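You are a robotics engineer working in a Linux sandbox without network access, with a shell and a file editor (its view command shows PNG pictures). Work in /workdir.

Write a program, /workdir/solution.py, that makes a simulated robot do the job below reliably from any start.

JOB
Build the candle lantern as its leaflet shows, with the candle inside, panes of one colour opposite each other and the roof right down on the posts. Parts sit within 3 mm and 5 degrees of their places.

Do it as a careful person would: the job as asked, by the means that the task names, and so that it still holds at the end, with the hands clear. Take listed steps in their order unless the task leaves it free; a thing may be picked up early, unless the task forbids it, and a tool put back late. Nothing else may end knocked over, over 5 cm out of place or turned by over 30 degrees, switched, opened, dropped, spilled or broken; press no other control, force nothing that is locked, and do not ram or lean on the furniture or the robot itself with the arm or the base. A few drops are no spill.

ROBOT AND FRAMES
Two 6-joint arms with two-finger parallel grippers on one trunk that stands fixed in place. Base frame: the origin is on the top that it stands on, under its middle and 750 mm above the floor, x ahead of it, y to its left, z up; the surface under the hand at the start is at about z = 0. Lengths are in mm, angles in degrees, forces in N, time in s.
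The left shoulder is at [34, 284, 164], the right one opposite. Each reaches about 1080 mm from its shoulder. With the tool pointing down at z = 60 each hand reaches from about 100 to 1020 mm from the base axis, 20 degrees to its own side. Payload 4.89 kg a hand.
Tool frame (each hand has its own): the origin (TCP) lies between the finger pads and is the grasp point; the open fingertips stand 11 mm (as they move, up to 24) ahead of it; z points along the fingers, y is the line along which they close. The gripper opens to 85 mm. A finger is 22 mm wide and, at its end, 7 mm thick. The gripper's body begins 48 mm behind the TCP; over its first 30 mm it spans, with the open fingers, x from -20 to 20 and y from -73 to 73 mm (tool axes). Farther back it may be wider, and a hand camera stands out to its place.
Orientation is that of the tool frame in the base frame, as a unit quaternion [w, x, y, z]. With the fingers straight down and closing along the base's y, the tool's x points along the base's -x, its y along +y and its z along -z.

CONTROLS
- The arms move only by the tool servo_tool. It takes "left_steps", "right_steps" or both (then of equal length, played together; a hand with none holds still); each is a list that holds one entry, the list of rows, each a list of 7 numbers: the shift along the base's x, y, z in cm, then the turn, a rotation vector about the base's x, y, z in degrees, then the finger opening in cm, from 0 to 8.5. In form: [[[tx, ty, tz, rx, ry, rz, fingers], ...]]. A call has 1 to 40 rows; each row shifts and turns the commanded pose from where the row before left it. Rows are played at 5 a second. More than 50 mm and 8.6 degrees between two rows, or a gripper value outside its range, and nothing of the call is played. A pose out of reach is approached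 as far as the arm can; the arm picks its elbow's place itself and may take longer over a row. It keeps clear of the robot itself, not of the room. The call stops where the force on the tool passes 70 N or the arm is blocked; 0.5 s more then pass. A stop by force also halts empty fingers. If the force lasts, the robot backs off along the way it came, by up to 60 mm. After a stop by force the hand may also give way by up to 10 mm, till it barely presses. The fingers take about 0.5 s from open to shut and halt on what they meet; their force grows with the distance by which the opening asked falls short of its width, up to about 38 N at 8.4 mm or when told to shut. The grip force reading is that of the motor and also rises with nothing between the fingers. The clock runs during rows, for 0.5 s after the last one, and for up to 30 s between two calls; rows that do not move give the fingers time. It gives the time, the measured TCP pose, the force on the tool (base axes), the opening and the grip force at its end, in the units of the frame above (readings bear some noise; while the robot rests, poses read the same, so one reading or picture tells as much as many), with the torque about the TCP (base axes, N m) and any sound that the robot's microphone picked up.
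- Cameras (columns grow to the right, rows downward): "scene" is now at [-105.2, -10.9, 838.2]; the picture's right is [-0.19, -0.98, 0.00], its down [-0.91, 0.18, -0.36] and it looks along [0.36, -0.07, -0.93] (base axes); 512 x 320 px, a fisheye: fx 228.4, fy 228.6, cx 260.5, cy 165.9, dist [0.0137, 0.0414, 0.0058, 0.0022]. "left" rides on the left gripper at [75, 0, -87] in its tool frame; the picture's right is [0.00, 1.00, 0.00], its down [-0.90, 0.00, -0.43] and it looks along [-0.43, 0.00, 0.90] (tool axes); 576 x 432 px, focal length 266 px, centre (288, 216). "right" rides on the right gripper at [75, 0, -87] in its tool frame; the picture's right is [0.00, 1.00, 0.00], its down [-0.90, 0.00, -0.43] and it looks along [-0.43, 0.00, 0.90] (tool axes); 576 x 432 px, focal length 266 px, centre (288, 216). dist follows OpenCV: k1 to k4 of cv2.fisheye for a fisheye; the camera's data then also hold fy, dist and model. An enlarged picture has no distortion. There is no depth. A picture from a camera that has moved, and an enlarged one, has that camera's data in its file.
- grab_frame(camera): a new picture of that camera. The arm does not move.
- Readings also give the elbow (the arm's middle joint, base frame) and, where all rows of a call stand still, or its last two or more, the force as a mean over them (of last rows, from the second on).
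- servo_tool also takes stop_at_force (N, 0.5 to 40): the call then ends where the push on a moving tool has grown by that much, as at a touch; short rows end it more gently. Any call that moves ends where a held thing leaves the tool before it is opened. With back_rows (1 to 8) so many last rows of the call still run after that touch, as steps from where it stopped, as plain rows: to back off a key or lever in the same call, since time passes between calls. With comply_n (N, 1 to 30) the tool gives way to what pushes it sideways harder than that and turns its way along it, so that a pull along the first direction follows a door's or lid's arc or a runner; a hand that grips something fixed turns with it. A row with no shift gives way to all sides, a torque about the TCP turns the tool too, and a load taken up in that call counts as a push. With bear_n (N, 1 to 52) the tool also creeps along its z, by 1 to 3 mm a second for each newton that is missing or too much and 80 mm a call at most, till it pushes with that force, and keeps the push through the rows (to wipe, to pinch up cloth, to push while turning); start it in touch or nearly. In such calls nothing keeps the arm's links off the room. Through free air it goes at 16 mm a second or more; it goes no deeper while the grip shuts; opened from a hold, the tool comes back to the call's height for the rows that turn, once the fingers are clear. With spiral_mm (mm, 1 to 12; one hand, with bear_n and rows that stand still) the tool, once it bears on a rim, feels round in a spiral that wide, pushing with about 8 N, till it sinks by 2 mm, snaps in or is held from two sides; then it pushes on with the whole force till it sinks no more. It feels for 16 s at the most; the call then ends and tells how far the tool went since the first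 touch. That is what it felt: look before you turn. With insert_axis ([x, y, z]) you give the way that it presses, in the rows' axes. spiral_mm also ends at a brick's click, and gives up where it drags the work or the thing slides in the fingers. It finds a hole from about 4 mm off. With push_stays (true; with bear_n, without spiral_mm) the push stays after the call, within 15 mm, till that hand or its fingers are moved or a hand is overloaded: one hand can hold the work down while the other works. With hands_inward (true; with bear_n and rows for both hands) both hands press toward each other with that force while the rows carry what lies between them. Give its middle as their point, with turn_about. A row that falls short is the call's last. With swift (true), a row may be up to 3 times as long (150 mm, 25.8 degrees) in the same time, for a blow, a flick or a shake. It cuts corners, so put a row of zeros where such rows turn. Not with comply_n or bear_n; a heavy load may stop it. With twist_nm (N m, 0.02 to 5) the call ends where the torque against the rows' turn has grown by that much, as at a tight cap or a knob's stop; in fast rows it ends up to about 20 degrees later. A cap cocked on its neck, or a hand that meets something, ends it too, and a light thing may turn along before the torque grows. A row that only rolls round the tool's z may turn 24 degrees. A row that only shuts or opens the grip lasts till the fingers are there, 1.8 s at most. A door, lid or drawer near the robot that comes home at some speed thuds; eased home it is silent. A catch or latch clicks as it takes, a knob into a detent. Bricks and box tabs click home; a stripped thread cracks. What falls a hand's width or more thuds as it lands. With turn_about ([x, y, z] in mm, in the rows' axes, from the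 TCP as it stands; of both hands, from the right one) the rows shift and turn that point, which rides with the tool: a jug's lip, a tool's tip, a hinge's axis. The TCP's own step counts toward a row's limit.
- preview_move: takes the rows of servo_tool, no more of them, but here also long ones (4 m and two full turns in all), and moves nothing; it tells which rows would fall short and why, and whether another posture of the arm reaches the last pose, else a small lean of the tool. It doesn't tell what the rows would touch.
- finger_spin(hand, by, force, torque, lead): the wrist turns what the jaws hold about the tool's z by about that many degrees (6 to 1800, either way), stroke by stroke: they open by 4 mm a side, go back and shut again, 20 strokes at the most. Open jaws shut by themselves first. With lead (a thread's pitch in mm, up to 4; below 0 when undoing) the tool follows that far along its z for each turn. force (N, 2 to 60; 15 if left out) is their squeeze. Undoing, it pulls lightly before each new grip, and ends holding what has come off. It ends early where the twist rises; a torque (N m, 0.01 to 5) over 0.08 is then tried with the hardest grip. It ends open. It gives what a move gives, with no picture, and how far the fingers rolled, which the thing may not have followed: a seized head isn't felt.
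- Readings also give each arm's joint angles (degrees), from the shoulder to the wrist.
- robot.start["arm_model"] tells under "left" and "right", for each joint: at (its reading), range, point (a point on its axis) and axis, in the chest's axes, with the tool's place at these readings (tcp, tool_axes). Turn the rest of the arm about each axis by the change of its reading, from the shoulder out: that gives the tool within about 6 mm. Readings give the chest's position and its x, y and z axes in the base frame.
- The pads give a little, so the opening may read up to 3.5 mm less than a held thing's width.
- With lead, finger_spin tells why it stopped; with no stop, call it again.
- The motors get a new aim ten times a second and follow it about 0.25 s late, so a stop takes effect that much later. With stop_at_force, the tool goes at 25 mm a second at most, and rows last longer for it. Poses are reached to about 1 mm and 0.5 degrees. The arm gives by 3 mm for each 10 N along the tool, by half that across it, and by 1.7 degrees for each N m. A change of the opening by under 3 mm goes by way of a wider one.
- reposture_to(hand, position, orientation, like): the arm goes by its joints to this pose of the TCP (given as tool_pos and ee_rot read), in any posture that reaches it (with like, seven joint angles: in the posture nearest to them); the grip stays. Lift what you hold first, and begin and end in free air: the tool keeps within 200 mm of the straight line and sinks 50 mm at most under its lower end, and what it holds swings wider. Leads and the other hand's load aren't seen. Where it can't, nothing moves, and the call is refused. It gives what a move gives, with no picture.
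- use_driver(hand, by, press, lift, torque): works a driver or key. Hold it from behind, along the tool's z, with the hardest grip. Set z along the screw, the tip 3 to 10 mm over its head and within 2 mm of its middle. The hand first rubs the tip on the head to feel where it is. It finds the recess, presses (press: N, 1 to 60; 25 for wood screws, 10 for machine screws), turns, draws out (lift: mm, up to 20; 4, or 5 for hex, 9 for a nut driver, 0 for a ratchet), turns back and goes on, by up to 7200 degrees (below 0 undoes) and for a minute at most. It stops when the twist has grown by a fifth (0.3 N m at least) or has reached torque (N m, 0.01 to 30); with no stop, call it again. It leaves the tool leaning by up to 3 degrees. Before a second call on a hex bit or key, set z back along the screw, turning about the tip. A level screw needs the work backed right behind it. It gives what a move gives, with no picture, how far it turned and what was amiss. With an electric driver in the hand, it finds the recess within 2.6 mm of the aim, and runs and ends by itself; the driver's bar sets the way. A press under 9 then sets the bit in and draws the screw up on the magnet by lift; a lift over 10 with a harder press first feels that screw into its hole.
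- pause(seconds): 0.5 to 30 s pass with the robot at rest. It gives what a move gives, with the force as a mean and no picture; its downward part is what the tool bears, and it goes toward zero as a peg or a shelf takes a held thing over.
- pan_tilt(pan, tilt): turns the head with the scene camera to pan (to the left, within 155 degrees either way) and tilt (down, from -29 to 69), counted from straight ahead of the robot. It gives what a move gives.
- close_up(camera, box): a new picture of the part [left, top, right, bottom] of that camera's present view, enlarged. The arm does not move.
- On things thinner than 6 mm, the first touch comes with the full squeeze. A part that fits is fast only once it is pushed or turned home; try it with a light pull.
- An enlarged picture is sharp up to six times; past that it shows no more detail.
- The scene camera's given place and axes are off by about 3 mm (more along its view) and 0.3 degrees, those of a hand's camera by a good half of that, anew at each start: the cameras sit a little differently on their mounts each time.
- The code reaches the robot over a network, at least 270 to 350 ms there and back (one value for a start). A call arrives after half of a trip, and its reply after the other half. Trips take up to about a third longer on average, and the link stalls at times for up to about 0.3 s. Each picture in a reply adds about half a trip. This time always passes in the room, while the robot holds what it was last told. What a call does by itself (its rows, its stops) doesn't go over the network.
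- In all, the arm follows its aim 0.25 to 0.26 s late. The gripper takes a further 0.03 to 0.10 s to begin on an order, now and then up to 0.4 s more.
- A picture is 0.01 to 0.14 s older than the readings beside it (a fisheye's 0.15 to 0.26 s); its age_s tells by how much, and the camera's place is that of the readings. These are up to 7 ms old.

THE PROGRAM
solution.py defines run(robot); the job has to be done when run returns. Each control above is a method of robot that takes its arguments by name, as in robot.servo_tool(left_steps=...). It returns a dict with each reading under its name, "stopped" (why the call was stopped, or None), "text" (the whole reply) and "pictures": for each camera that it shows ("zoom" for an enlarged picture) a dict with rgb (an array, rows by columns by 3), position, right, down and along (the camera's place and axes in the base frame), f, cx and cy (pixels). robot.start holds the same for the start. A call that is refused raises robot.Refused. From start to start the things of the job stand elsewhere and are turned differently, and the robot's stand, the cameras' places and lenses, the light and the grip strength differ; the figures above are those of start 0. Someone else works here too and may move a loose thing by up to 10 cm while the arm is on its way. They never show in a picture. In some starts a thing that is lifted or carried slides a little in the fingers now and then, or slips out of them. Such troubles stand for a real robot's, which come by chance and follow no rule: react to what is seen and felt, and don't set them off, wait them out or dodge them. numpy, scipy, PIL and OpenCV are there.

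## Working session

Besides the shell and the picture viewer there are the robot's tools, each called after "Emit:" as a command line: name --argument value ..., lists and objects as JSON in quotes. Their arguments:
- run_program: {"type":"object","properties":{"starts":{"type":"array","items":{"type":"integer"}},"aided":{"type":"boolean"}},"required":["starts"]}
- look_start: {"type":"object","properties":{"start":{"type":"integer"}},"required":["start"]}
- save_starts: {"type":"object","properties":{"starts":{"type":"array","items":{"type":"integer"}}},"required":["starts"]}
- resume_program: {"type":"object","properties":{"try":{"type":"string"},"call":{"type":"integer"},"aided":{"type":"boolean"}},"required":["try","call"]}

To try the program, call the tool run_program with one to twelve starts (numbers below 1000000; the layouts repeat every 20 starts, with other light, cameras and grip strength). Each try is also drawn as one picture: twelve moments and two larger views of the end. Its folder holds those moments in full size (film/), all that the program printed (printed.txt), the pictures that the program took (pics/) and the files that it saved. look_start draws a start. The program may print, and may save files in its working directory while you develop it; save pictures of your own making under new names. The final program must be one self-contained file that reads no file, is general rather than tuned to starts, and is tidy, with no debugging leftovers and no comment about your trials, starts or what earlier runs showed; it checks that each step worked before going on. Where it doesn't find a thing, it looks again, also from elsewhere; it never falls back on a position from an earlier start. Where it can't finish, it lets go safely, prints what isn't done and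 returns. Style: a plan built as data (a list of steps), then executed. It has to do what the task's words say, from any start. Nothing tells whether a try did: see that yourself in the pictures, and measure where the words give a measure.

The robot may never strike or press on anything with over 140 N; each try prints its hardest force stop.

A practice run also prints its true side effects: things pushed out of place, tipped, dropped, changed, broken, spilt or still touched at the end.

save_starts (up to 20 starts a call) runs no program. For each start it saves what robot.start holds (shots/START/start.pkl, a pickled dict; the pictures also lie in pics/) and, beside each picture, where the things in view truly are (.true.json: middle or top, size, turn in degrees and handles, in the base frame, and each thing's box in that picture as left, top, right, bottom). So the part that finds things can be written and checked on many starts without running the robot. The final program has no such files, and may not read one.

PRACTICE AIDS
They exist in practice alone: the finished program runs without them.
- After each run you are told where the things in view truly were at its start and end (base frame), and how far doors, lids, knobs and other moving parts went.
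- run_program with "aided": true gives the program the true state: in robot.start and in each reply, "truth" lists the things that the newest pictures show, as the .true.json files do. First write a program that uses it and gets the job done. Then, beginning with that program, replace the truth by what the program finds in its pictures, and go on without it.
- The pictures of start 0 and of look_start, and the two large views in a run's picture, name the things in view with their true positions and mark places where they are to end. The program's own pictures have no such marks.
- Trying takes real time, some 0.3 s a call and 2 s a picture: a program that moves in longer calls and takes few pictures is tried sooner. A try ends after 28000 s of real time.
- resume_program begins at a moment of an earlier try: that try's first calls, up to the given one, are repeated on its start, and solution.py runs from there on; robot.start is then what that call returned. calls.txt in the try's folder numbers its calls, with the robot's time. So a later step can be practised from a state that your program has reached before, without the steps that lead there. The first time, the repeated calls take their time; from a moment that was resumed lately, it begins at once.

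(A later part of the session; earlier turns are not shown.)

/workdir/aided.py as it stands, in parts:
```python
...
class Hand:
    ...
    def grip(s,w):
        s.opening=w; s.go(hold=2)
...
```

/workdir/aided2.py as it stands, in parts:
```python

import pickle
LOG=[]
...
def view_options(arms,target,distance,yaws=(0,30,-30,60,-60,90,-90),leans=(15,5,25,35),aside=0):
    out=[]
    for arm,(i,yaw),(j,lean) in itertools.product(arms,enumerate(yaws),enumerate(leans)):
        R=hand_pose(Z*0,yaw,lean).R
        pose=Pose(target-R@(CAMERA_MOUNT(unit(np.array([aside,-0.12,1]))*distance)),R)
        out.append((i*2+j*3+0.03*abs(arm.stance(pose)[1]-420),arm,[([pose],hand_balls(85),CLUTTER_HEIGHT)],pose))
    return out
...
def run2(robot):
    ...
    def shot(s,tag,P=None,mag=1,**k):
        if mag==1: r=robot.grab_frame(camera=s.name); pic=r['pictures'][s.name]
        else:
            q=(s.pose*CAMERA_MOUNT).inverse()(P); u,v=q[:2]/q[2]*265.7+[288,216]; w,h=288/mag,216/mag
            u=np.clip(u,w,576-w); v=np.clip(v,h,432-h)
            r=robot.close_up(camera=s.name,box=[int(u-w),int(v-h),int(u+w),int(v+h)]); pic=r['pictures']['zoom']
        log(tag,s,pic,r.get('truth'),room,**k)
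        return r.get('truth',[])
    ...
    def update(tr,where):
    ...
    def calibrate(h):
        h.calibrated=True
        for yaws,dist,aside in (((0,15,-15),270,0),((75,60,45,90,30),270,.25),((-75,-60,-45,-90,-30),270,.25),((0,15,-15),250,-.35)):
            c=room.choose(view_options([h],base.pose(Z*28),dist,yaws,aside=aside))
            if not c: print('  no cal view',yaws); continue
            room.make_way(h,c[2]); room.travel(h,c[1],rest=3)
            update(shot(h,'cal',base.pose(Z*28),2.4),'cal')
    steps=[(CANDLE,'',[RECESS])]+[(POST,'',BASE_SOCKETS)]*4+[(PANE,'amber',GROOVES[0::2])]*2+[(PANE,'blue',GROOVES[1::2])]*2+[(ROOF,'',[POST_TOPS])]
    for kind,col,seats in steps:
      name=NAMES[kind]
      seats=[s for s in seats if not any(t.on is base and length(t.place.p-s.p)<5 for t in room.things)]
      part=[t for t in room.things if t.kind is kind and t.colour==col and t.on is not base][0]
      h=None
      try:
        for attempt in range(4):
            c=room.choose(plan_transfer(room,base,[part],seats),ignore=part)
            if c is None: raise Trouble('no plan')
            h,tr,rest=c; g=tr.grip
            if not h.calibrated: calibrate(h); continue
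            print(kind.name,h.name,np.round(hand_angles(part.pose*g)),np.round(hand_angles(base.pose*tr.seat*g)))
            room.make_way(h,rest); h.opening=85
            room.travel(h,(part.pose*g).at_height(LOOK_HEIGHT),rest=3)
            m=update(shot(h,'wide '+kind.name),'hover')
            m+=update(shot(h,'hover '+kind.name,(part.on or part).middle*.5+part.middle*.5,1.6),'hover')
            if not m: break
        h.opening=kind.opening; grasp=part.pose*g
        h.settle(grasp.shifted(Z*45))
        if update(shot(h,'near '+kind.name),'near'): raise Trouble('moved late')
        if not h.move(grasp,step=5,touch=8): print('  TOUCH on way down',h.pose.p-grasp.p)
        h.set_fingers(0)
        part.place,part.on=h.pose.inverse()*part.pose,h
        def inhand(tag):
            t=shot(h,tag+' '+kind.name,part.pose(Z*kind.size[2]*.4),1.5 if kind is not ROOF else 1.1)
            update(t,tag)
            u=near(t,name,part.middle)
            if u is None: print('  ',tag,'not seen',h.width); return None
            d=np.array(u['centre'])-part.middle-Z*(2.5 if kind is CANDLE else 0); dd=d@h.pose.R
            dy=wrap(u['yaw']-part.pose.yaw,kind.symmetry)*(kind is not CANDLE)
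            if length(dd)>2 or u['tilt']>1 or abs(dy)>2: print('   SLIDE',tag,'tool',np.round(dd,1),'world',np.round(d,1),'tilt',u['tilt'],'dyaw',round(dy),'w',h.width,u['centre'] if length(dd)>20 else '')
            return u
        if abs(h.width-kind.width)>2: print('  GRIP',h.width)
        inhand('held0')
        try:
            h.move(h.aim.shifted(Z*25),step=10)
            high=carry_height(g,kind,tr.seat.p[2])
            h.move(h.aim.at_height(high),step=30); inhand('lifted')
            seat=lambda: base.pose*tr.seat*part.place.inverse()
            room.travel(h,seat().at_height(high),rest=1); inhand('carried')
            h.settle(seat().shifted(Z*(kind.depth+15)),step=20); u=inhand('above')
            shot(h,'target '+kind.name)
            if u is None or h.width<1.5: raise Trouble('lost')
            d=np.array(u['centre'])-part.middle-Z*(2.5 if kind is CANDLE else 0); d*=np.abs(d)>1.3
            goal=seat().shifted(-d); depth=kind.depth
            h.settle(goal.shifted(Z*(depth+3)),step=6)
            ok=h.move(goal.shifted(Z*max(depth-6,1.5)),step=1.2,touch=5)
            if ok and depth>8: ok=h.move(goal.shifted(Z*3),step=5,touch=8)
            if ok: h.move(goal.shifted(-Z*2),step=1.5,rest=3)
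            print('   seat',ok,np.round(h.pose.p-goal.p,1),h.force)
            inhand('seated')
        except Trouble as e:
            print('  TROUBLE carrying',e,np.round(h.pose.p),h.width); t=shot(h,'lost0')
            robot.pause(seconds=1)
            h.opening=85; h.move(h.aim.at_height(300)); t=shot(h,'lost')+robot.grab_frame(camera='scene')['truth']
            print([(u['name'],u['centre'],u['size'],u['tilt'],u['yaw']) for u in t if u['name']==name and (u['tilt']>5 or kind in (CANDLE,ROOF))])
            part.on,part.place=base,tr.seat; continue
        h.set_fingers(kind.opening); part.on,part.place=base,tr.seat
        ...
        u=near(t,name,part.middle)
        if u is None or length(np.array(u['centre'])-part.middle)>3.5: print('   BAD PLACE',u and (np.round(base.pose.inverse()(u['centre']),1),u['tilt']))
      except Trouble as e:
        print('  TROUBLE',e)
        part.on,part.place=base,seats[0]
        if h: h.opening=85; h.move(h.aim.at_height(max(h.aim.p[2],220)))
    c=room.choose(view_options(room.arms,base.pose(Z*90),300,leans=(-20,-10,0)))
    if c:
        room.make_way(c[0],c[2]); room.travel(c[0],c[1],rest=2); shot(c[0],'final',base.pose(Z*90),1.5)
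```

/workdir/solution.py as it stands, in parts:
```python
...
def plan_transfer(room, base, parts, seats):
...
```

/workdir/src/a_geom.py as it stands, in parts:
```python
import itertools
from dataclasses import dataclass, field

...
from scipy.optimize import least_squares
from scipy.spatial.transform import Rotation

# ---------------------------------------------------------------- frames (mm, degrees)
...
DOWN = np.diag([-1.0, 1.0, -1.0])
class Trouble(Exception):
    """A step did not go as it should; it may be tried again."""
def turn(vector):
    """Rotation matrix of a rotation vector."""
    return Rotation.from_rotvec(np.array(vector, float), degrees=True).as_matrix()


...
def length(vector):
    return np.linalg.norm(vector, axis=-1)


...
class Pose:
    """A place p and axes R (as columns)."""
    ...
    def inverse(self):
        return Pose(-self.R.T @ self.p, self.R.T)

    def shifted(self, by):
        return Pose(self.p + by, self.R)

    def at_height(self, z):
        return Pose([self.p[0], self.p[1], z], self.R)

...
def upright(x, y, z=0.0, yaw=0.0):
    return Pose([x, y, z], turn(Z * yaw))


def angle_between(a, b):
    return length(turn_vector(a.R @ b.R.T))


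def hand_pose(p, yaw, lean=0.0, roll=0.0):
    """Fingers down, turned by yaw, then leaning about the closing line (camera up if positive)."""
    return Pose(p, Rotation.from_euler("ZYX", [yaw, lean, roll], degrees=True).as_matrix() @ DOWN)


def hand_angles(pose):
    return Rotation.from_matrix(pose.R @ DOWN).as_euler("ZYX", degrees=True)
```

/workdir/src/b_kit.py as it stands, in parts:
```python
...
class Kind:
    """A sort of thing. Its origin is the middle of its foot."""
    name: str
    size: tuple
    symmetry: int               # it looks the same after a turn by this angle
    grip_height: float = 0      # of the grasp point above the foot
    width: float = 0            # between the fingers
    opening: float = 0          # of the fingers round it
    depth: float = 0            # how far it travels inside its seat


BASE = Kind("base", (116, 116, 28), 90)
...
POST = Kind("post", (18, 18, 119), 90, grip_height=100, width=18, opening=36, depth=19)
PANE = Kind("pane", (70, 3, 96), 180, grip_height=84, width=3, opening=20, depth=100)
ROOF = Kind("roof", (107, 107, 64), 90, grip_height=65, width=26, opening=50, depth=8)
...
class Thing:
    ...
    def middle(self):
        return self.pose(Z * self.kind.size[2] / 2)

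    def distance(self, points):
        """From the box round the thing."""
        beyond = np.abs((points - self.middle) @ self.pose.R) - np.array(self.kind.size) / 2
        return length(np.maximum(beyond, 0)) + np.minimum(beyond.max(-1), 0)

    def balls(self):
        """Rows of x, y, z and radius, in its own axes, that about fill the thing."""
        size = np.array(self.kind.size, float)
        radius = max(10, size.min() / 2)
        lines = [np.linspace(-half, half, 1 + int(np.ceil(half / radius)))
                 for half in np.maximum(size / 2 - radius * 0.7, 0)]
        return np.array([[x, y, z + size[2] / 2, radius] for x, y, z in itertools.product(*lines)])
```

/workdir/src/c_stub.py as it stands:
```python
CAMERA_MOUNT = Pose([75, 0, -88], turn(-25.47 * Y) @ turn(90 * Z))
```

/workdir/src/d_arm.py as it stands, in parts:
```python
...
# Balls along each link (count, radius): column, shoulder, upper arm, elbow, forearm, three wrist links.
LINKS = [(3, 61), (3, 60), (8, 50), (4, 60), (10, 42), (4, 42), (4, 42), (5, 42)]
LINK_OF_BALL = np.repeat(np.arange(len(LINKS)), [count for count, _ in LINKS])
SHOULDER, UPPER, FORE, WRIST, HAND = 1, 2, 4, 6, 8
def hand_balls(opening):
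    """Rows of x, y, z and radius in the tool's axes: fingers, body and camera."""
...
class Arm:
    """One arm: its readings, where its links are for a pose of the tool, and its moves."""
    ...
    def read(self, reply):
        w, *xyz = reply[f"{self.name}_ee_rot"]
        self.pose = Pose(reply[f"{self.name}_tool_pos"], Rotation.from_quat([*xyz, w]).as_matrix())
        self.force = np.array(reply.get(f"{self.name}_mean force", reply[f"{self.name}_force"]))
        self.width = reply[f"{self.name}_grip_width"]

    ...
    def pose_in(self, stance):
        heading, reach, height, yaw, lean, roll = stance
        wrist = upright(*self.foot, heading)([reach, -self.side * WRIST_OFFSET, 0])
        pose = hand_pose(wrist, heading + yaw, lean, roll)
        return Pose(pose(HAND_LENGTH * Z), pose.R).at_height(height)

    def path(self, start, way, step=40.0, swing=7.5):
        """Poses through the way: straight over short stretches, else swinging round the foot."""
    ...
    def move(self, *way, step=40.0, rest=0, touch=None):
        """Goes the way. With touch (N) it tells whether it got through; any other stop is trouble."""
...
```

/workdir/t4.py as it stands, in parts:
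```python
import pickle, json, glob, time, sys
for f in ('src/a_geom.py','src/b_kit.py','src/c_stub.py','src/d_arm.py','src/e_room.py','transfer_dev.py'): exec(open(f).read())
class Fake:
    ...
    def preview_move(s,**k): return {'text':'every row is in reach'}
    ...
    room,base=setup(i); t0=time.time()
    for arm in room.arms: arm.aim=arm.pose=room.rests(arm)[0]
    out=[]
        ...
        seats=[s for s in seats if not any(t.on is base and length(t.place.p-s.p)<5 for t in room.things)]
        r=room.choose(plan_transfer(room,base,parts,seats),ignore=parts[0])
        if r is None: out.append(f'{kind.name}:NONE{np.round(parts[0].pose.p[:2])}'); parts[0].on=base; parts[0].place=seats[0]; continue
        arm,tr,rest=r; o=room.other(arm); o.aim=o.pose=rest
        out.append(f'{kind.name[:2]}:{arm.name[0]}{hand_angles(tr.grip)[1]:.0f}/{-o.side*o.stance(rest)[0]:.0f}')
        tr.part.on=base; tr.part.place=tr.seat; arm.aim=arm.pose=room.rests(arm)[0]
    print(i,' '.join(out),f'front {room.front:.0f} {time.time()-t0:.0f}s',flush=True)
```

```bash
cd /workdir; sort runs/013_start2/printed.txt | grep -v early | sed 's/the arm would meet //' | cut -c1-150
```

```text
('other', 5, 2) the other arm w 62 {'other': (-6, 6, 2, 33, 10), 'trunk': (23, 3, 1, 14, 1)}
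('other', 6, 2) the other arm w 20 {'other': (13, 6, 2, 35, 10), 'trunk': (58, 6, 1, 32, 1)}
('other', 6, 2) the other arm w 36 {'other': (-3, 6, 2, 35, 10), 'trunk': (35, 6, 1, 32, 1)}
('other', 6, 2) the other arm w 62 {'other': (-10, 6, 2, 35, 10), 'trunk': (42, 8, 1, 61, 1)}
('other', 6, 2) the other arm w 62 {'other': (21, 6, 2, 35, 11), 'trunk': (47, 6, 1, 32, 1)}
('other', 6, 2) the other arm w 62 {'other': (7, 6, 2, 35, 10), 'trunk': (47, 4, 1, 22, 1)}
('other', 6, 2) the other arm w 85 {'other': (13, 6, 2, 35, 8), 'trunk': (54, 6, 1, 32, 1)}
('other', 6, 2) the other arm w 85 {'other': (32, 8, 2, 61, 8), 'trunk': (50, 6, 1, 32, 1)}
('other', 6, 2) the other arm w 85 {'other': (38, 7, 2, 36, 11)}
('other', 6, 2) the other arm w 85 {'other': (47, 7, 2, 36, 11), 'trunk': (51, 6, 1, 32, 1)}
('other', 6, 8) never -11
('other', 6, 8) never -5
('other', 6, 8) never -6
('other', 6, 8) the other arm w 36 {'other': (-11, 6, 8, 35, 58)}
('other', 6, 8) the other arm w 36 {'other': (-5, 6, 8, 35, 48)}
('other', 6, 8) the other arm w 62 {'other': (-7, 6, 8, 35, 47)}
('other', 7, 1) the other arm w 20 {'other': (18, 7, 1, 40, 5), 'trunk': (55, 3, 1, 14, 1)}
('other', 7, 1) the other arm w 20 {'other': (23, 7, 1, 40, 5), 'trunk': (25, 6, 1, 32, 1)}
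('other', 7, 1) the other arm w 36 {'other': (14, 8, 1, 49, 5), 'trunk': (52, 3, 1, 14, 1)}
('other', 7, 1) the other arm w 85 {'other': (24, 7, 1, 40, 5), 'trunk': (59, 6, 1, 32, 1)}
('other', 7, 2) the other arm w 20 {'other': (34, 7, 2, 40, 9), 'trunk': (30, 6, 1, 32, 1)}
('other', 7, 2) the other arm w 20 {'other': (6, 7, 2, 36, 10), 'trunk': (50, 3, 1, 14, 1)}
('other', 7, 2) the other arm w 36 {'other': (1, 7, 2, 36, 10)}
('other', 7, 2) the other arm w 36 {'other': (19, 6, 2, 34, 9)}
('other', 7, 2) the other arm w 36 {'other': (28, 7, 2, 36, 11)}
('other', 7, 2) the other arm w 36 {'other': (50, 6, 2, 35, 11)}
('other', 7, 2) the other arm w 62 {'other': (26, 8, 1, 48, 5), 'trunk': (55, 3, 1, 14, 1)}
('other', 7, 2) the other arm w 62 {'other': (4, 7, 2, 36, 10), 'trunk': (51, 6, 1, 32, 1)}
('other', 7, 2) the other arm w 62 {'other': (5, 7, 2, 36, 10)}
('other', 7, 2) the other arm w 85 {'other': (-1, 7, 2, 36, 10)}
('other', 7, 2) the other arm w 85 {'other': (-6, 6, 2, 35, 8)}
('other', 7, 2) the other arm w 85 {'other': (18, 8, 1, 59, 5), 'trunk': (55, 3, 1, 14, 1)}
('other', 7, 2) the other arm w 85 {'other': (40, 6, 2, 34, 11)}
('other', 7, 8) never -11
('other', 7, 8) never -6
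('other', 7, 8) the other arm w 20 {'other': (5, 7, 8, 36, 57)}
('other', 7, 8) the other arm w 62 {'other': (-4, 7, 8, 36, 61)}
('other', 7, 8) the other arm w 62 {'other': (-5, 6, 8, 35, 58)}
('other', 7, 8) the other arm w 62 {'other': (3, 7, 8, 36, 52)}
('other', 7, 8) the other arm w 85 {'other': (-1, 7, 8, 37, 58)}
('other', 7, 8) the other arm w 85 {'other': (-6, 7, 8, 36, 61), 'trunk': (34, 3, 1, 14, 1)}
('other', 8, 0) the other arm w 20 {'other': (-4, 8, 0, 61, 2), 'trunk': (40, 3, 1, 14, 1)}
('other', 8, 0) the other arm w 20 {'other': (10, 8, 0, 42, 2), 'trunk': (14, 3, 1, 14, 1)}
('other', 8, 0) the other arm w 20 {'other': (12, 8, 0, 61, 2)}
('other', 8, 0) the other arm w 20 {'other': (33, 8, 0, 48, 2)}
('other', 8, 0) the other arm w 62 {'other': (13, 8, 0, 52, 2), 'trunk': (53, 3, 1, 14, 1)}
('other', 8, 0) the other arm w 62 {'other': (16, 8, 0, 42, 2), 'trunk': (34, 3, 1, 14, 1)}
('other', 8, 0) the other arm w 85 {'other': (5, 8, 0, 61, 2), 'trunk': (57, 3, 1, 14, 1)}
('other', 8, 0) the other arm w 85 {'other': (6, 8, 0, 61, 2), 'trunk': (48, 3, 1, 14, 1)}
('other', 8, 1) the other arm w 20 {'other': (-2, 8, 1, 61, 5)}
('other', 8, 1) the other arm w 20 {'other': (19, 8, 1, 49, 5)}
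('other', 8, 1) the other arm w 20 {'other': (39, 8, 2, 61, 8)}
('other', 8, 1) the other arm w 36 {'other': (4, 8, 1, 61, 5), 'trunk': (39, 3, 1, 14, 1)}
('other', 8, 1) the other arm w 62 {'other': (14, 8, 2, 61, 6), 'trunk': (40, 3, 1, 14, 1)}
('other', 8, 1) the other arm w 62 {'other': (22, 8, 1, 42, 5)}
('other', 8, 1) the other arm w 62 {'other': (24, 8, 1, 57, 5)}
('other', 8, 1) the other arm w 62 {'other': (28, 8, 1, 58, 5)}
('other', 8, 1) the other arm w 85 {'other': (10, 8, 1, 61, 5)}
('other', 8, 1) the other arm w 85 {'other': (12, 8, 1, 58, 5), 'trunk': (39, 6, 1, 32, 1)}
('other', 8, 1) the other arm w 85 {'other': (13, 8, 1, 58, 5), 'trunk': (41, 6, 1, 32, 1)}
('other', 8, 1) the other arm w 85 {'other': (14, 8, 1, 42, 3)}
('other', 8, 1) the other arm w 85 {'other': (4, 8, 1, 61, 5)}
('other', 8, 2) the other arm w 20 {'other': (-12, 8, 2, 61, 7)}
('other', 8, 2) the other arm w 20 {'other': (12, 8, 2, 61, 6), 'trunk': (50, 6, 1, 32, 1)}
('other', 8, 2) the other arm w 20 {'other': (33, 8, 2, 59, 6)}
('other', 8, 2) the other arm w 36 {'other': (17, 8, 2, 58, 8), 'trunk': (35, 6, 1, 32, 1)}
('other', 8, 2) the other arm w 36 {'other': (23, 8, 2, 61, 8)}
('other', 8, 2) the other arm w 36 {'other': (28, 8, 1, 52, 3)}
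('other', 8, 2) the other arm w 62 {'other': (-19, 8, 2, 61, 9)}
('other', 8, 2) the other arm w 62 {'other': (5, 8, 2, 58, 8), 'trunk': (25, 6, 1, 32, 1)}
('other', 8, 2) the other arm w 62 {'other': (8, 8, 2, 58, 8)}
('other', 8, 2) the other arm w 85 {'other': (-10, 8, 2, 61, 9)}
('other', 8, 2) the other arm w 85 {'other': (-5, 8, 2, 48, 8)}
('other', 8, 2) the other arm w 85 {'other': (24, 8, 2, 47, 7)}
('other', 8, 2) the other arm w 85 {'other': (28, 8, 2, 48, 7)}
('self', 0, 8) the robot's body w 20 {'self': (21, 0, 8, 2, 42)}
('self', 0, 8) the robot's body w 20 {'self': (44, 0, 8, 2, 41)}
('self', 0, 8) the robot's body w 20 {'self': (9, 1, 8, 3, 61)}
('self', 0, 8) the robot's body w 36 {'self': (25, 0, 8, 2, 51)}
('self', 0, 8) the robot's body w 36 {'self': (36, 0, 8, 2, 52)}
('self', 0, 8) the robot's body w 36 {'self': (36, 0, 8, 2, 57)}
('self', 0, 8) the robot's body w 36 {'self': (39, 0, 8, 2, 47)}
('self', 0, 8) the robot's body w 62 {'self': (23, 0, 8, 2, 42)}
('self', 0, 8) the robot's body w 62 {'self': (27, 0, 8, 2, 47)}
('self', 0, 8) the robot's body w 62 {'self': (31, 0, 8, 2, 52)}
('self', 0, 8) the robot's body w 85 {'self': (17, 1, 8, 3, 47)}
('self', 0, 8) the robot's body w 85 {'self': (20, 0, 8, 2, 52)}
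('self', 0, 8) the robot's body w 85 {'self': (23, 0, 8, 2, 47)}
('self', 0, 8) the robot's body w 85 {'self': (24, 0, 8, 2, 42)}
('self', 1, 7) the robot's body w 20 {'self': (25, 1, 8, 5, 59)}
('self', 1, 7) the robot's body w 62 {'self': (32, 1, 8, 5, 57)}
('self', 1, 8) the robot's body w 20 {'self': (2, 1, 8, 4, 61)}
('self', 1, 8) the robot's body w 20 {'self': (28, 1, 8, 4, 52)}
('self', 1, 8) the robot's body w 20 {'self': (36, 1, 8, 5, 58)}
('self', 1, 8) the robot's body w 20 {'self': (44, 1, 8, 4, 47)}
('self', 1, 8) the robot's body w 36 {'self': (10, 1, 8, 4, 61)}
('self', 1, 8) the robot's body w 36 {'self': (33, 1, 8, 5, 47)}
('self', 1, 8) the robot's body w 36 {'self': (43, 1, 8, 5, 58)}
('self', 1, 8) the robot's body w 62 {'self': (5, 1, 8, 4, 52)}
('self', 1, 8) the robot's body w 85 {'self': (11, 1, 8, 5, 41), 'trunk': (-1, 3, 1, 14, 1)}
('self', 1, 8) the robot's body w 85 {'self': (15, 1, 8, 5, 41), 'trunk': (46, 3, 1, 14, 1)}
('self', 1, 8) the robot's body w 85 {'self': (16, 1, 8, 5, 47)}
('self', 1, 8) the robot's body w 85 {'self': (2, 1, 8, 5, 61)}
('self', 1, 8) the robot's body w 85 {'self': (20, 1, 8, 4, 41)}
('self', 1, 8) the robot's body w 85 {'self': (28, 1, 8, 5, 48)}
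('self', 2, 8) the robot's body w 20 {'self': (18, 1, 8, 5, 41)}
('self', 2, 8) the robot's body w 20 {'self': (22, 1, 8, 5, 41)}
('self', 2, 8) the robot's body w 20 {'self': (24, 1, 8, 5, 41), 'trunk': (25, 3, 1, 17, 1)}
('self', 2, 8) the robot's body w 36 {'self': (6, 1, 8, 4, 41)}
('self', 2, 8) the robot's body w 62 {'self': (16, 1, 8, 5, 41)}
('self', 2, 8) the robot's body w 62 {'self': (17, 1, 8, 5, 51)}
('self', 2, 8) the robot's body w 62 {'self': (18, 2, 8, 6, 52)}
('self', 2, 8) the robot's body w 62 {'self': (19, 1, 8, 5, 41)}
('self', 2, 8) the robot's body w 62 {'self': (20, 1, 8, 5, 41)}
('self', 2, 8) the robot's body w 62 {'self': (24, 2, 8, 6, 42)}
('self', 2, 8) the robot's body w 85 {'self': (13, 1, 8, 5, 43)}
('self', 2, 8) the robot's body w 85 {'self': (17, 1, 8, 5, 51)}
('self', 2, 8) the robot's body w 85 {'self': (21, 2, 8, 6, 52)}
('trunk', 3, 1) never -11
('trunk', 3, 1) never -13
('trunk', 3, 1) never -14
('trunk', 3, 1) never -14
('trunk', 3, 1) never -14
('trunk', 3, 1) never -16
('trunk', 3, 1) never -20
('trunk', 3, 1) never -21
('trunk', 3, 1) never -22
('trunk', 3, 1) never -7
('trunk', 3, 1) the robot's body w 20 {'self': (45, 1, 8, 5, 48), 'trunk': (-10, 3, 1, 14, 1)}
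('trunk', 3, 1) the robot's body w 36 {'self': (34, 1, 8, 5, 51), 'trunk': (11, 3, 1, 14, 1)}
('trunk', 3, 1) the robot's body w 62 {'self': (28, 1, 8, 5, 58), 'trunk': (21, 3, 1, 14, 1)}
('trunk', 3, 1) the robot's body w 62 {'self': (30, 1, 8, 5, 48), 'trunk': (19, 3, 1, 14, 1)}
('trunk', 5, 1) never -11
('trunk', 5, 1) never -13
('trunk', 5, 1) never -13
('trunk', 5, 1) never -15
('trunk', 5, 1) never -17
('trunk', 5, 1) never -19
('trunk', 5, 1) never -20
('trunk', 5, 1) never -20
('trunk', 5, 1) never -5
('trunk', 5, 1) never -5
('trunk', 5, 1) never -6
('trunk', 5, 1) never -7
('trunk', 5, 1) never -9
('trunk', 6, 1) never -11
('trunk', 6, 1) never -13
('trunk', 6, 1) never -13
('trunk', 6, 1) never -13
('trunk', 6, 1) never -14
('trunk', 6, 1) never -15
('trunk', 6, 1) never -20
('trunk', 6, 1) never -24
('trunk', 6, 1) never -8
('trunk', 6, 1) never -9
('trunk', 6, 1) the other arm w 20 {'other': (38, 8, 2, 59, 6), 'trunk': (1, 6, 1, 32, 1)}
('trunk', 7, 0) never -10
('trunk', 7, 0) never -12
('trunk', 7, 0) never -7
('trunk', 7, 1) never -10
('trunk', 7, 1) never -15
('trunk', 7, 1) never -15
('trunk', 7, 1) never -19
('trunk', 7, 1) never -20
('trunk', 7, 1) never -20
('trunk', 7, 1) never -21
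('trunk', 7, 1) never -22
('trunk', 7, 1) never -7
('trunk', 7, 1) never -7
('trunk', 7, 1) never -8
('trunk', 7, 1) never -9
('trunk', 7, 1) never -9
('trunk', 7, 1) the robot's body w 36 {'trunk': (-19, 7, 1, 37, 1)}
('trunk', 8, 0) never -10
('trunk', 8, 0) never -11
('trunk', 8, 0) never -12
('trunk', 8, 0) never -12
('trunk', 8, 0) never -14
('trunk', 8, 0) never -14
('trunk', 8, 0) never -14
('trunk', 8, 0) never -18
('trunk', 8, 0) never -18
('trunk', 8, 0) never -21
('trunk', 8, 0) never -21
('trunk', 8, 0) never -23
('trunk', 8, 0) never -6
('trunk', 8, 0) never -8
('trunk', 8, 1) never -11
('trunk', 8, 1) never -13
('trunk', 8, 1) never -13
('trunk', 8, 1) never -13
('trunk', 8, 1) never -18
('trunk', 8, 1) never -19
('trunk', 8, 1) never -20
('trunk', 8, 1) never -21
('trunk', 8, 1) never -22
('trunk', 8, 1) never -25
('trunk', 8, 1) never -25
('trunk', 8, 1) never -5
('trunk', 8, 1) never -6
('trunk', 8, 1) never -9
```

```bash
cd /workdir && python3 - <<'EOF'
s=open('src/a_geom.py').read()
s=s.replace("import itertools\n","import heapq\nimport itertools\n")
s=s.replace("from scipy.spatial.transform import Rotation\n","from scipy.spatial.transform import Rotation\n")
s=s.replace('''    return Rotation.from_rotvec(np.array(vector, float), degrees=True).as_matrix()
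''','''    return cv2.Rodrigues(np.radians(np.array(vector, float)))[0]
''')
s=s[:s.index("def angle_between")]+'''def angle_between(a, b):
    return np.degrees(np.arccos(np.clip(((a.R * b.R).sum() - 1) / 2, -1, 1)))


def hand_pose(p, yaw, lean=0.0, roll=0.0):
    """Fingers down, turned by yaw, then leaning about the closing line (camera up if positive)."""
    return Pose(p, turn(Z * yaw) @ turn(Y * lean) @ turn(X * roll) @ DOWN)


def hand_angles(pose):
    """Yaw, lean and roll."""
    R = pose.R @ DOWN
    return np.degrees([np.arctan2(R[1, 0], R[0, 0]), np.arcsin(np.clip(-R[2, 0], -1, 1)), np.arctan2(R[2, 1], R[2, 2])])

'''
open('src/a_geom.py','w').write(s)
s=open('src/d_arm.py').read()
s=s.replace("LINKS = [(3, 61)","LINKS = [(3, 66)")
open('src/d_arm.py','w').write(s)
EOF
cat > src/e_room.py <<'EOF'

# ---------------------------------------------------------------- room to move

CLUTTER_HEIGHT = 140        # whatever else is on the table may be this high
TRUNK = [Thing(Kind("trunk", (150, 60, 110), 180), upright(3, 0)),
         Thing(Kind("mast", (90, 40, 900), 180), upright(-65, 0))]
# Places for an idle arm: heading towards the other arm, reach, height.
RESTS = [(0, 400, 400), (-12, 400, 400), (-35, 400, 400), (0, 380, 620), (20, 380, 620), (40, 380, 620),
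         (55, 330, 660)]


def least_gap(centres, radii, other_centres, other_radii):
    gaps = length(centres[:, :, None] - other_centres[:, None]) - radii[:, None] - other_radii
    return gaps.min((1, 2))


@dataclass(eq=False)
class Leg:
    """Poses of one arm that lie close together, as above a part and at it."""
    arm: Arm
    poses: list
    carried: np.ndarray
    cost: float = 0
    floor: float = CLUTTER_HEIGHT
    ignore: Thing = None
    note: object = None
    prices: list = None                             # for each rest of the other arm
    accepted: dict = field(default_factory=dict)    # by the robot, for each rest asked about


class Room:
    """What is known to be free, and ways through it."""

    def __init__(self, robot):
        self.robot = robot
        self.arms = left, right = [Arm(robot, "left"), Arm(robot, "right")]
        self.things = []
        centres, radii = zip(*(arm.balls([arm.pose], hand_balls(arm.opening))[:2] for arm in self.arms))
        centres, radii = np.hstack(centres)[0], np.hstack(radii)
        self.front = (centres[:, 0] + radii).max()
        self.sides = [min(right.foot[1] - 120, (centres[:, 1] - radii).min() - 10),
                      max(left.foot[1] + 120, (centres[:, 1] + radii).max() + 10)]

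    def other(self, arm):
        return self.arms[arm is self.arms[0]]

    @staticmethod
    def rests(arm):
        return [arm.aim] + [arm.pose_in([-arm.side * heading, reach, z, 0, 0, 0]) for heading, reach, z in RESTS]

    def carried(self, arm):
        """Balls of the hand as it is now, with what it holds."""
        held = [thing for thing in self.things if thing.on is arm]
        return self.hand_with(held[0].kind, held[0].place) if held else hand_balls(arm.opening)

    @staticmethod
    def hand_with(kind, place):
        balls = kind.balls()
        return np.vstack([hand_balls(kind.width), np.column_stack([place(balls[:, :3]), balls[:, 3]])])

    def gaps(self, arm, poses, carried, floor=CLUTTER_HEIGHT, ignore=None):
        """For each pose the spare room (mm) to the surroundings, and that to the arm itself."""
        centres, radii, link, possible = arm.balls(poses, carried)
        front = max([self.front] + [thing.pose.p[0] + 150 for thing in self.things if not thing.on])
        x, y, z = np.moveaxis(centres, -1, 0)
        gaps = [front - x, y - self.sides[0] - 8, self.sides[1] - y - 8,
                z - np.select([link <= UPPER, link <= WRIST], [-100, CLUTTER_HEIGHT], floor)]
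        gaps += [part.distance(centres) - 8 for part in TRUNK]
        gaps += [thing.distance(centres) - np.where((link > SHOULDER) & (radii > 20), 8, 1)
                 for thing in self.things if thing is not ignore and not isinstance(thing.on, Arm)]
        own = [least_gap(centres[:, near], radii[near], centres[:, far], radii[far]) - spare for near, far, spare
               in ((link <= UPPER, link >= WRIST, 10), (link == FORE, link == HAND, 0))]
        return np.where(possible, (np.min(gaps, 0) - radii).min(1), -100), np.min(own, 0)

    def gaps_between(self, arm, poses, carried, other_pose):
        other = self.other(arm)
        return least_gap(*arm.balls(poses, carried)[:2], *other.balls([other_pose], self.carried(other))[:2]) - 5

    def route(self, arm, start, goal, carried, other_pose, ignore=None):
        """A clear way from start to goal, or None. Ways that keep well off the robot come first."""
        def gaps(poses):
            outer, own = self.gaps(arm, poses, carried, ignore=ignore)
            return np.array([outer, np.minimum(own, self.gaps_between(arm, poses, carried, other_pose))])

        ends = gaps([start, goal])
        if ends[:, 1].min() < 0:
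            return None
        needed = np.minimum(ends.min(1) - 1, [0, 30])
        first, last = arm.stance(start), arm.stance(goal)
        top = max(first[2], last[2])
        ways = itertools.chain(
            [[]], ([start.at_height(z), goal.at_height(z)] for z in (top, top + 60)),
            ([arm.pose_in([at[0], reach, max(top, 280) + rise, *(first[3:] + last[3:]) / 2]) for at in stops]
             for rise in (0, 150) for reach in (450, 380, 520) for stops in ([(first + last) / 2], [first, last])))
        tight = None
        for way in ways:
            spare = gaps(arm.path(start, way + [goal])).min(1)
            if (spare >= needed).all():
                return way + [goal]
            if tight is None and (spare >= np.minimum(needed, 0)).all():
                tight = way + [goal]
        return tight

    def travel(self, arm, goal, rest=0):
        way = self.route(arm, arm.aim, goal, self.carried(arm), self.other(arm).aim)
        if way is None:
            raise Trouble(f"no clear way for the {arm.name} arm")
        arm.move(*way, rest=rest)

    def make_way(self, arm, rest):
        """Sends the other arm to its rest; this one steps aside first if it has to."""
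        other = self.other(arm)
        if rest is other.aim:
            return
        for aside in self.rests(arm):
            if self.route(other, other.aim, rest, self.carried(other), aside) and (
                    aside is arm.aim or self.route(arm, arm.aim, aside, self.carried(arm), other.aim)):
                if aside is not arm.aim:
                    self.travel(arm, aside)
                self.travel(other, rest)
                return
        raise Trouble(f"the {other.name} arm cannot make way")

    def accepts(self, leg, rest):
        """Whether the robot itself finds the leg in reach, with the other arm at that rest."""
        arm, other = leg.arm, self.other(leg.arm)
        aside = self.rests(arm)[0 if rest is other.aim else 1]
        way = self.route(arm, aside, leg.poses[0], hand_balls(0), rest) or []
        first, second = arm.path(arm.aim, [aside], 300, 60), other.path(other.aim, [rest], 300, 60)
        third = arm.path(aside, way + leg.poses, 150, 45)
        rows = {f"{arm.name}_steps": [arm.rows(first + [aside] * len(second) + third)],
                f"{other.name}_steps": [other.rows([other.aim] * len(first) + second + [rest] * len(third))]}
        try:
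            return "every row is in reach" in self.robot.preview_move(**rows)["text"]
        except self.robot.Refused:
            return False

    def choose(self, options):
        """Of these tuples of legs the cheapest that has room, and the rest for the other arm; or None."""
        rests = {arm: [pose for pose in self.rests(self.other(arm)) if pose is self.other(arm).aim
                       or self.gaps(self.other(arm), [pose], self.carried(self.other(arm)))[0][0] >= 0]
                 for arm in self.arms}

        def prices(leg):
            if leg.prices is None:
                outer, own = np.min(self.gaps(leg.arm, leg.poses, leg.carried, leg.floor, leg.ignore), 1)
                leg.prices = np.full(len(rests[leg.arm]), np.inf)
                for k, rest in enumerate(rests[leg.arm] if min(outer, own) >= 0 else []):
                    spare = min(own, self.gaps_between(leg.arm, leg.poses, leg.carried, rest).min())
                    if spare >= 0:
                        leg.prices[k] = max(0, 40 - spare) + max(0, 4 - outer) + 1.5 * k
            return leg.prices

        def accepted(leg, k):
            if k not in leg.accepted:
                leg.accepted[k] = self.accepts(leg, rests[leg.arm][k])
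            return leg.accepted[k]

        queue = [(sum(leg.cost for leg in legs), index, -1) for index, legs in enumerate(options)]
        heapq.heapify(queue)
        while queue:
            cost, index, k = heapq.heappop(queue)
            legs = options[index]
            arm = legs[0].arm
            if k < 0:
                if all(np.isfinite(prices(leg)).any() for leg in legs):
                    for k, price in enumerate(sum(prices(leg) for leg in legs)):
                        if np.isfinite(price):
                            heapq.heappush(queue, (cost + price, index, k))
            elif all(accepted(leg, k) for leg in legs) and all(
                    self.route(arm, a.poses[-1], b.poses[0], b.carried, rests[arm][k], a.ignore)
                    for a, b in zip(legs, legs[1:])):
                return legs, rests[arm][k]
        return None

EOF
python3 - <<'EOF'
s=open('/workdir/src/b_kit.py').read()
b=s[s.index("    def balls(self):"):]
s=s.replace("\n"+b,"\n")
b=b.replace("self.kind.size","self.size").replace("fill the thing","fill it")
s=s.replace("    depth: float = 0            # how far it travels inside its seat\n","    depth: float = 0            # how far it travels inside its seat\n\n"+b.rstrip()+"\n")
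open('/workdir/src/b_kit.py','w').write(s)
EOF
cat > transfer_dev.py <<'EOF'

LOOK_HEIGHT = 185


def carry_height(kind, grip, seat):
    """Of the tool, so that the part's foot is clear of the table's things and of its seat."""
    return max(CLUTTER_HEIGHT + 16, seat.p[2] + kind.depth + 24) + grip.p[2]


def strain(arm, pose):
    """How far a pose is from an easy one, as a cost."""
    stance = arm.stance(pose)
    return 0.05 * abs(hand_angles(pose)[0]) + 0.03 * abs(stance[3]) + 0.05 * abs(stance[1] - 420)


def transfer_options(room, base, part, seats):
    """Pairs of legs: one to take the part, noted with the grip, and one to seat it, with the tool's pose in the base."""
    kind, options = part.kind, []
    opened = hand_balls(kind.opening)
    turns = [upright(0, 0, 0, yaw) for yaw in range(0, 360, kind.symmetry)]
    for arm, lean, rise in itertools.product(room.arms, (0, 8, 16, 24, 32, -8, -16, -24, -32), kind.rises):
        hold = hand_pose(Z * (kind.grip_height + rise + abs(lean) * (0.2 if kind is ROOF else 0)), 0, lean)
        high, cost = carry_height(kind, hold, seats[0]), abs(lean) * (1 if lean > 0 else 1.5) + rise
        takes, puts = [], []
        for spin in turns:
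            pose = part.pose * spin * hold
            takes.append(Leg(arm, [pose.at_height(LOOK_HEIGHT), pose.shifted(Z * 40), pose.shifted(-2 * Z),
                                   pose.at_height(high)], opened, cost + strain(arm, pose), 2, part, spin * hold))
            for seat in seats:
                pose = base.pose * seat * spin * hold
                puts.append(Leg(arm, [pose.at_height(high), pose.shifted(Z * 40), pose.shifted(-2 * Z)], opened,
                                strain(arm, pose), 2, part, seat * spin * hold))
        options += itertools.product(*([leg for leg in legs if abs(hand_angles(leg.poses[0])[0]) < 125]
                                       for legs in (takes, puts)))
    return options
EOF
sed -i 's/    depth: float = 0            # how far it travels inside its seat/&\n    rises: tuple = (0,)         # by how much higher it may be gripped/; s/opening=20, depth=100)/opening=20, depth=100, rises=(0, 15))/' src/b_kit.py
python3 - <<'EOF'
s=open('/workdir/t4.py').read()
s=s.replace("room.rests(arm)[0]","room.rests(arm)[1]").replace("room.choose(plan_transfer(room,base,parts,seats),ignore=parts[0])","room.choose(transfer_options(room,base,parts[0],seats))")
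s=s.replace("arm,tr,rest=r;","(a,b),rest=r; arm=a.arm;").replace("hand_angles(tr.grip)[1]:.0f}","hand_angles(a.note)[1]:.0f}{\"^\" if a.note.p[2]>kind.grip_height+10 else \"\"}").replace("tr.part.on=base; tr.part.place=tr.seat","parts[0].on=base; parts[0].place=b.note*a.note.inverse()").replace(":.0f}s",":.1f}s")
open('/workdir/t4.py','w').write(s)
EOF
timeout 500 python3 t4.py $(seq 0 19)
```

```text
(array([-12.0577468 , -12.03786152]), array([140.31096597, 140.32448173]))
0 ca:l-0/0 po:l-0/0 po:l-0/0 po:r-0/-0 po:l-0/0 pa:l-0/40 pa:r-0/-0 pa:r8/-0 pa:r-0/-0 ro:r-0/-0 front 618 3.4s
1 ca:r32/-0 po:l-0/0 po:l-0/0 po:l-0/0 po:l-0/0 pa:l-24/20 pa:r-0/-0 pa:l-8/0 pa:r-0/-0 ro:l-0/0 front 569 5.5s
2 ca:r-0/-0 po:l-0/0 po:l-0/0 po:r-0/-0 po:r-0/-0 pa:r-0/-0 pa:r-0/-0 pa:r-0/-0 pa:r-0/-0 ro:r-0/-0 front 609 2.2s
3 ca:l-0/40 po:l-0/40 po:l8/40 po:l8/40 po:r-0/-0 pa:l-0/40 pa:r-0/-0 pa:l-0/0 pa:r8/-0 ro:r-0/20 front 586 4.3s
4 ca:r-0/-0 po:l-0/0 po:l-0/0 po:l-0/0 po:r-0/-0 pa:r-0/-0 pa:r-0/-0 pa:r-0/-0 pa:r-0/-0 ro:r-0/-0 front 647 2.6s
5 ca:l-0/0 po:l-0/0 po:l-0/0 po:l-0/0 po:l-0/0 pa:r-0/-0 pa:r-0/-0 pa:r-0/-0 pa:r-0/-0 ro:r-0/-0 front 580 2.2s
6 ca:l-0/0 po:l-0/0 po:l-0/0 po:l-0/0 po:l-0/0 pa:r-0/-0 pa:r-0/-0 pa:r-0/-0 pa:r-0/-0 ro:r-0/-0 front 650 2.3s
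7 ca:l-0/0 po:l-0/0 po:l-0/0 po:l-0/0 po:l-0/0 pa:r-0/-0 pa:r-0/-0 pa:r-0/-0 pa:r-0/-0 ro:r-0/-0 front 584 2.2s
8 ca:l-0/0 po:l-0/0 po:l-0/0 po:l-0/0 po:l-0/0 pa:l-0/20 pa:r-0/-0 pa:l-0/0 pa:r-0/-0 ro:r-0/-0 front 631 3.3s
9 ca:r-0/-0 po:l-0/0 po:l-0/0 po:l-0/0 po:l-0/0 pa:r-0/-0 pa:r-0/-0 pa:r-0/-0 pa:r-0/-0 ro:r-0/-0 front 624 2.2s
10 ca:l8/0 po:r-0/-0 po:r-0/-0 po:r8/-0 po:r8/-0 pa:l-0/20 pa:l-0/20 pa:r-0/-0 pa:r-0/-0 ro:r8/20 front 574 3.3s
11 ca:l-0/40 po:l-0/40 po:l-0/40 po:l8/40 po:l-0/40 pa:l-0/40 pa:r16/-0 pa:l-0/-12 pa:l-0/-12 ro:r16/20 front 601 5.1s
12 ca:l-0/0 po:l-0/0 po:l-0/0 po:l-0/0 po:l-0/0 pa:r-0/-0 pa:r-0/-0 pa:r-0/-0 pa:r-0/-0 ro:r-8/-0 front 651 2.7s
13 ca:r-0/-0 po:l-0/0 po:l-0/0 po:l-0/0 po:l-0/0 pa:r-0/-0 pa:r-0/-0 pa:r-0/-0 pa:r-0/-0 ro:r-0/-0 front 667 2.7s
14 ca:r-0/-0 po:l-0/0 po:l-0/0 po:l-0/0 po:l-0/0 pa:l-0/0 pa:r-0/-0 pa:r-0/-0 pa:r-0/-0 ro:r-0/-0 front 656 2.5s
15 ca:r-0/-0 po:l-0/0 po:l-0/0 po:l-0/0 po:l-0/0 pa:r-0/-0 pa:r-0/-0 pa:r-0/-0 pa:r-0/-0 ro:r-0/-0 front 589 2.7s
16 ca:r8/-0 po:r-0/-0 po:r-0/-0 po:r-0/-0 po:r-0/-0 pa:r8/-0 pa:r-0/-0 pa:r-0/-0 pa:r-0/-0 ro:r24/-0 front 610 4.3s
17 ca:r8/-0 po:r-0/-0 po:r-0/-0 po:r-0/-0 po:r-0/-0 pa:r24/-0 pa:r-0/-0 pa:r-0/-0 pa:r-0/-0 ro:r-0/-0 front 612 3.6s
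18 ca:r-0/-0 po:l-0/0 po:l-0/0 po:l-0/0 po:l-0/0 pa:l-0/0 pa:r-0/-0 pa:r-0/-0 pa:r-0/-0 ro:r-0/-0 front 576 3.2s
19 ca:r-0/-0 po:l-0/0 po:l-0/0 po:l-0/0 po:l-0/0 pa:r-0/-0 pa:r-0/-0 pa:r-0/-0 pa:r-0/-0 ro:r-0/-0 front 686 3.1s
```

```bash
cd /workdir && python3 - <<'EOF'
s=open('aided2.py').read()
s=s.replace("out.append((i*2+j*3+0.03*abs(arm.stance(pose)[1]-420),arm,[([pose],hand_balls(85),CLUTTER_HEIGHT)],pose))","out.append((Leg(arm,[pose],hand_balls(85),i*2+j*3+0.03*abs(arm.stance(pose)[1]-420)),))")
s=s.replace("room.make_way(h,c[2]); room.travel(h,c[1],rest=3)","room.make_way(h,c[1]); room.travel(h,c[0][0].poses[0],rest=3)")
s=s.replace("c=room.choose(plan_transfer(room,base,[part],seats),ignore=part)","c=room.choose(transfer_options(room,base,part,seats))")
s=s.replace("h,tr,rest=c; g=tr.grip","(la,lb),rest=c; h=la.arm; g=la.note; tr=types.SimpleNamespace(seat=lb.note*g.inverse())")
s=s.replace("import pickle","import pickle, types, time")
s=s.replace("high=carry_height(g,kind,tr.seat.p[2])","high=carry_height(kind,g,tr.seat)")
s=s.replace("room.make_way(c[0],c[2]); room.travel(c[0],c[1],rest=2); shot(c[0],'final',base.pose(Z*90),1.5)","h=c[0][0].arm; room.make_way(h,c[1]); room.travel(h,c[0][0].poses[0],rest=2); shot(h,'final',base.pose(Z*90),1.5)")
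s=s.replace("step=1.2,touch=5)","step=1.5,touch=8 if kind is PANE else 14)").replace("step=5,touch=8)\n            if ok: h.move","step=5,touch=12)\n            if ok: h.move")
s=s.replace("            m=update(shot(h,'wide '+kind.name),'hover')\n            m+=update(","            m=update(")
s=s.replace("; inhand('lifted')","")
s=s.replace("        if update(shot(h,'near '+kind.name),'near'): raise Trouble('moved late')\n","")
s=s.replace("print('   seat',ok,","print('   seat',ok,round(time.process_time()),")
open('aided2.py','w').write(s)
EOF
cat src/a_geom.py src/b_kit.py src/c_stub.py src/d_arm.py src/e_room.py transfer_dev.py aided2.py > solution.py && python3 -c "import ast;ast.parse(open('solution.py').read())"
```

```text
(no output)
```

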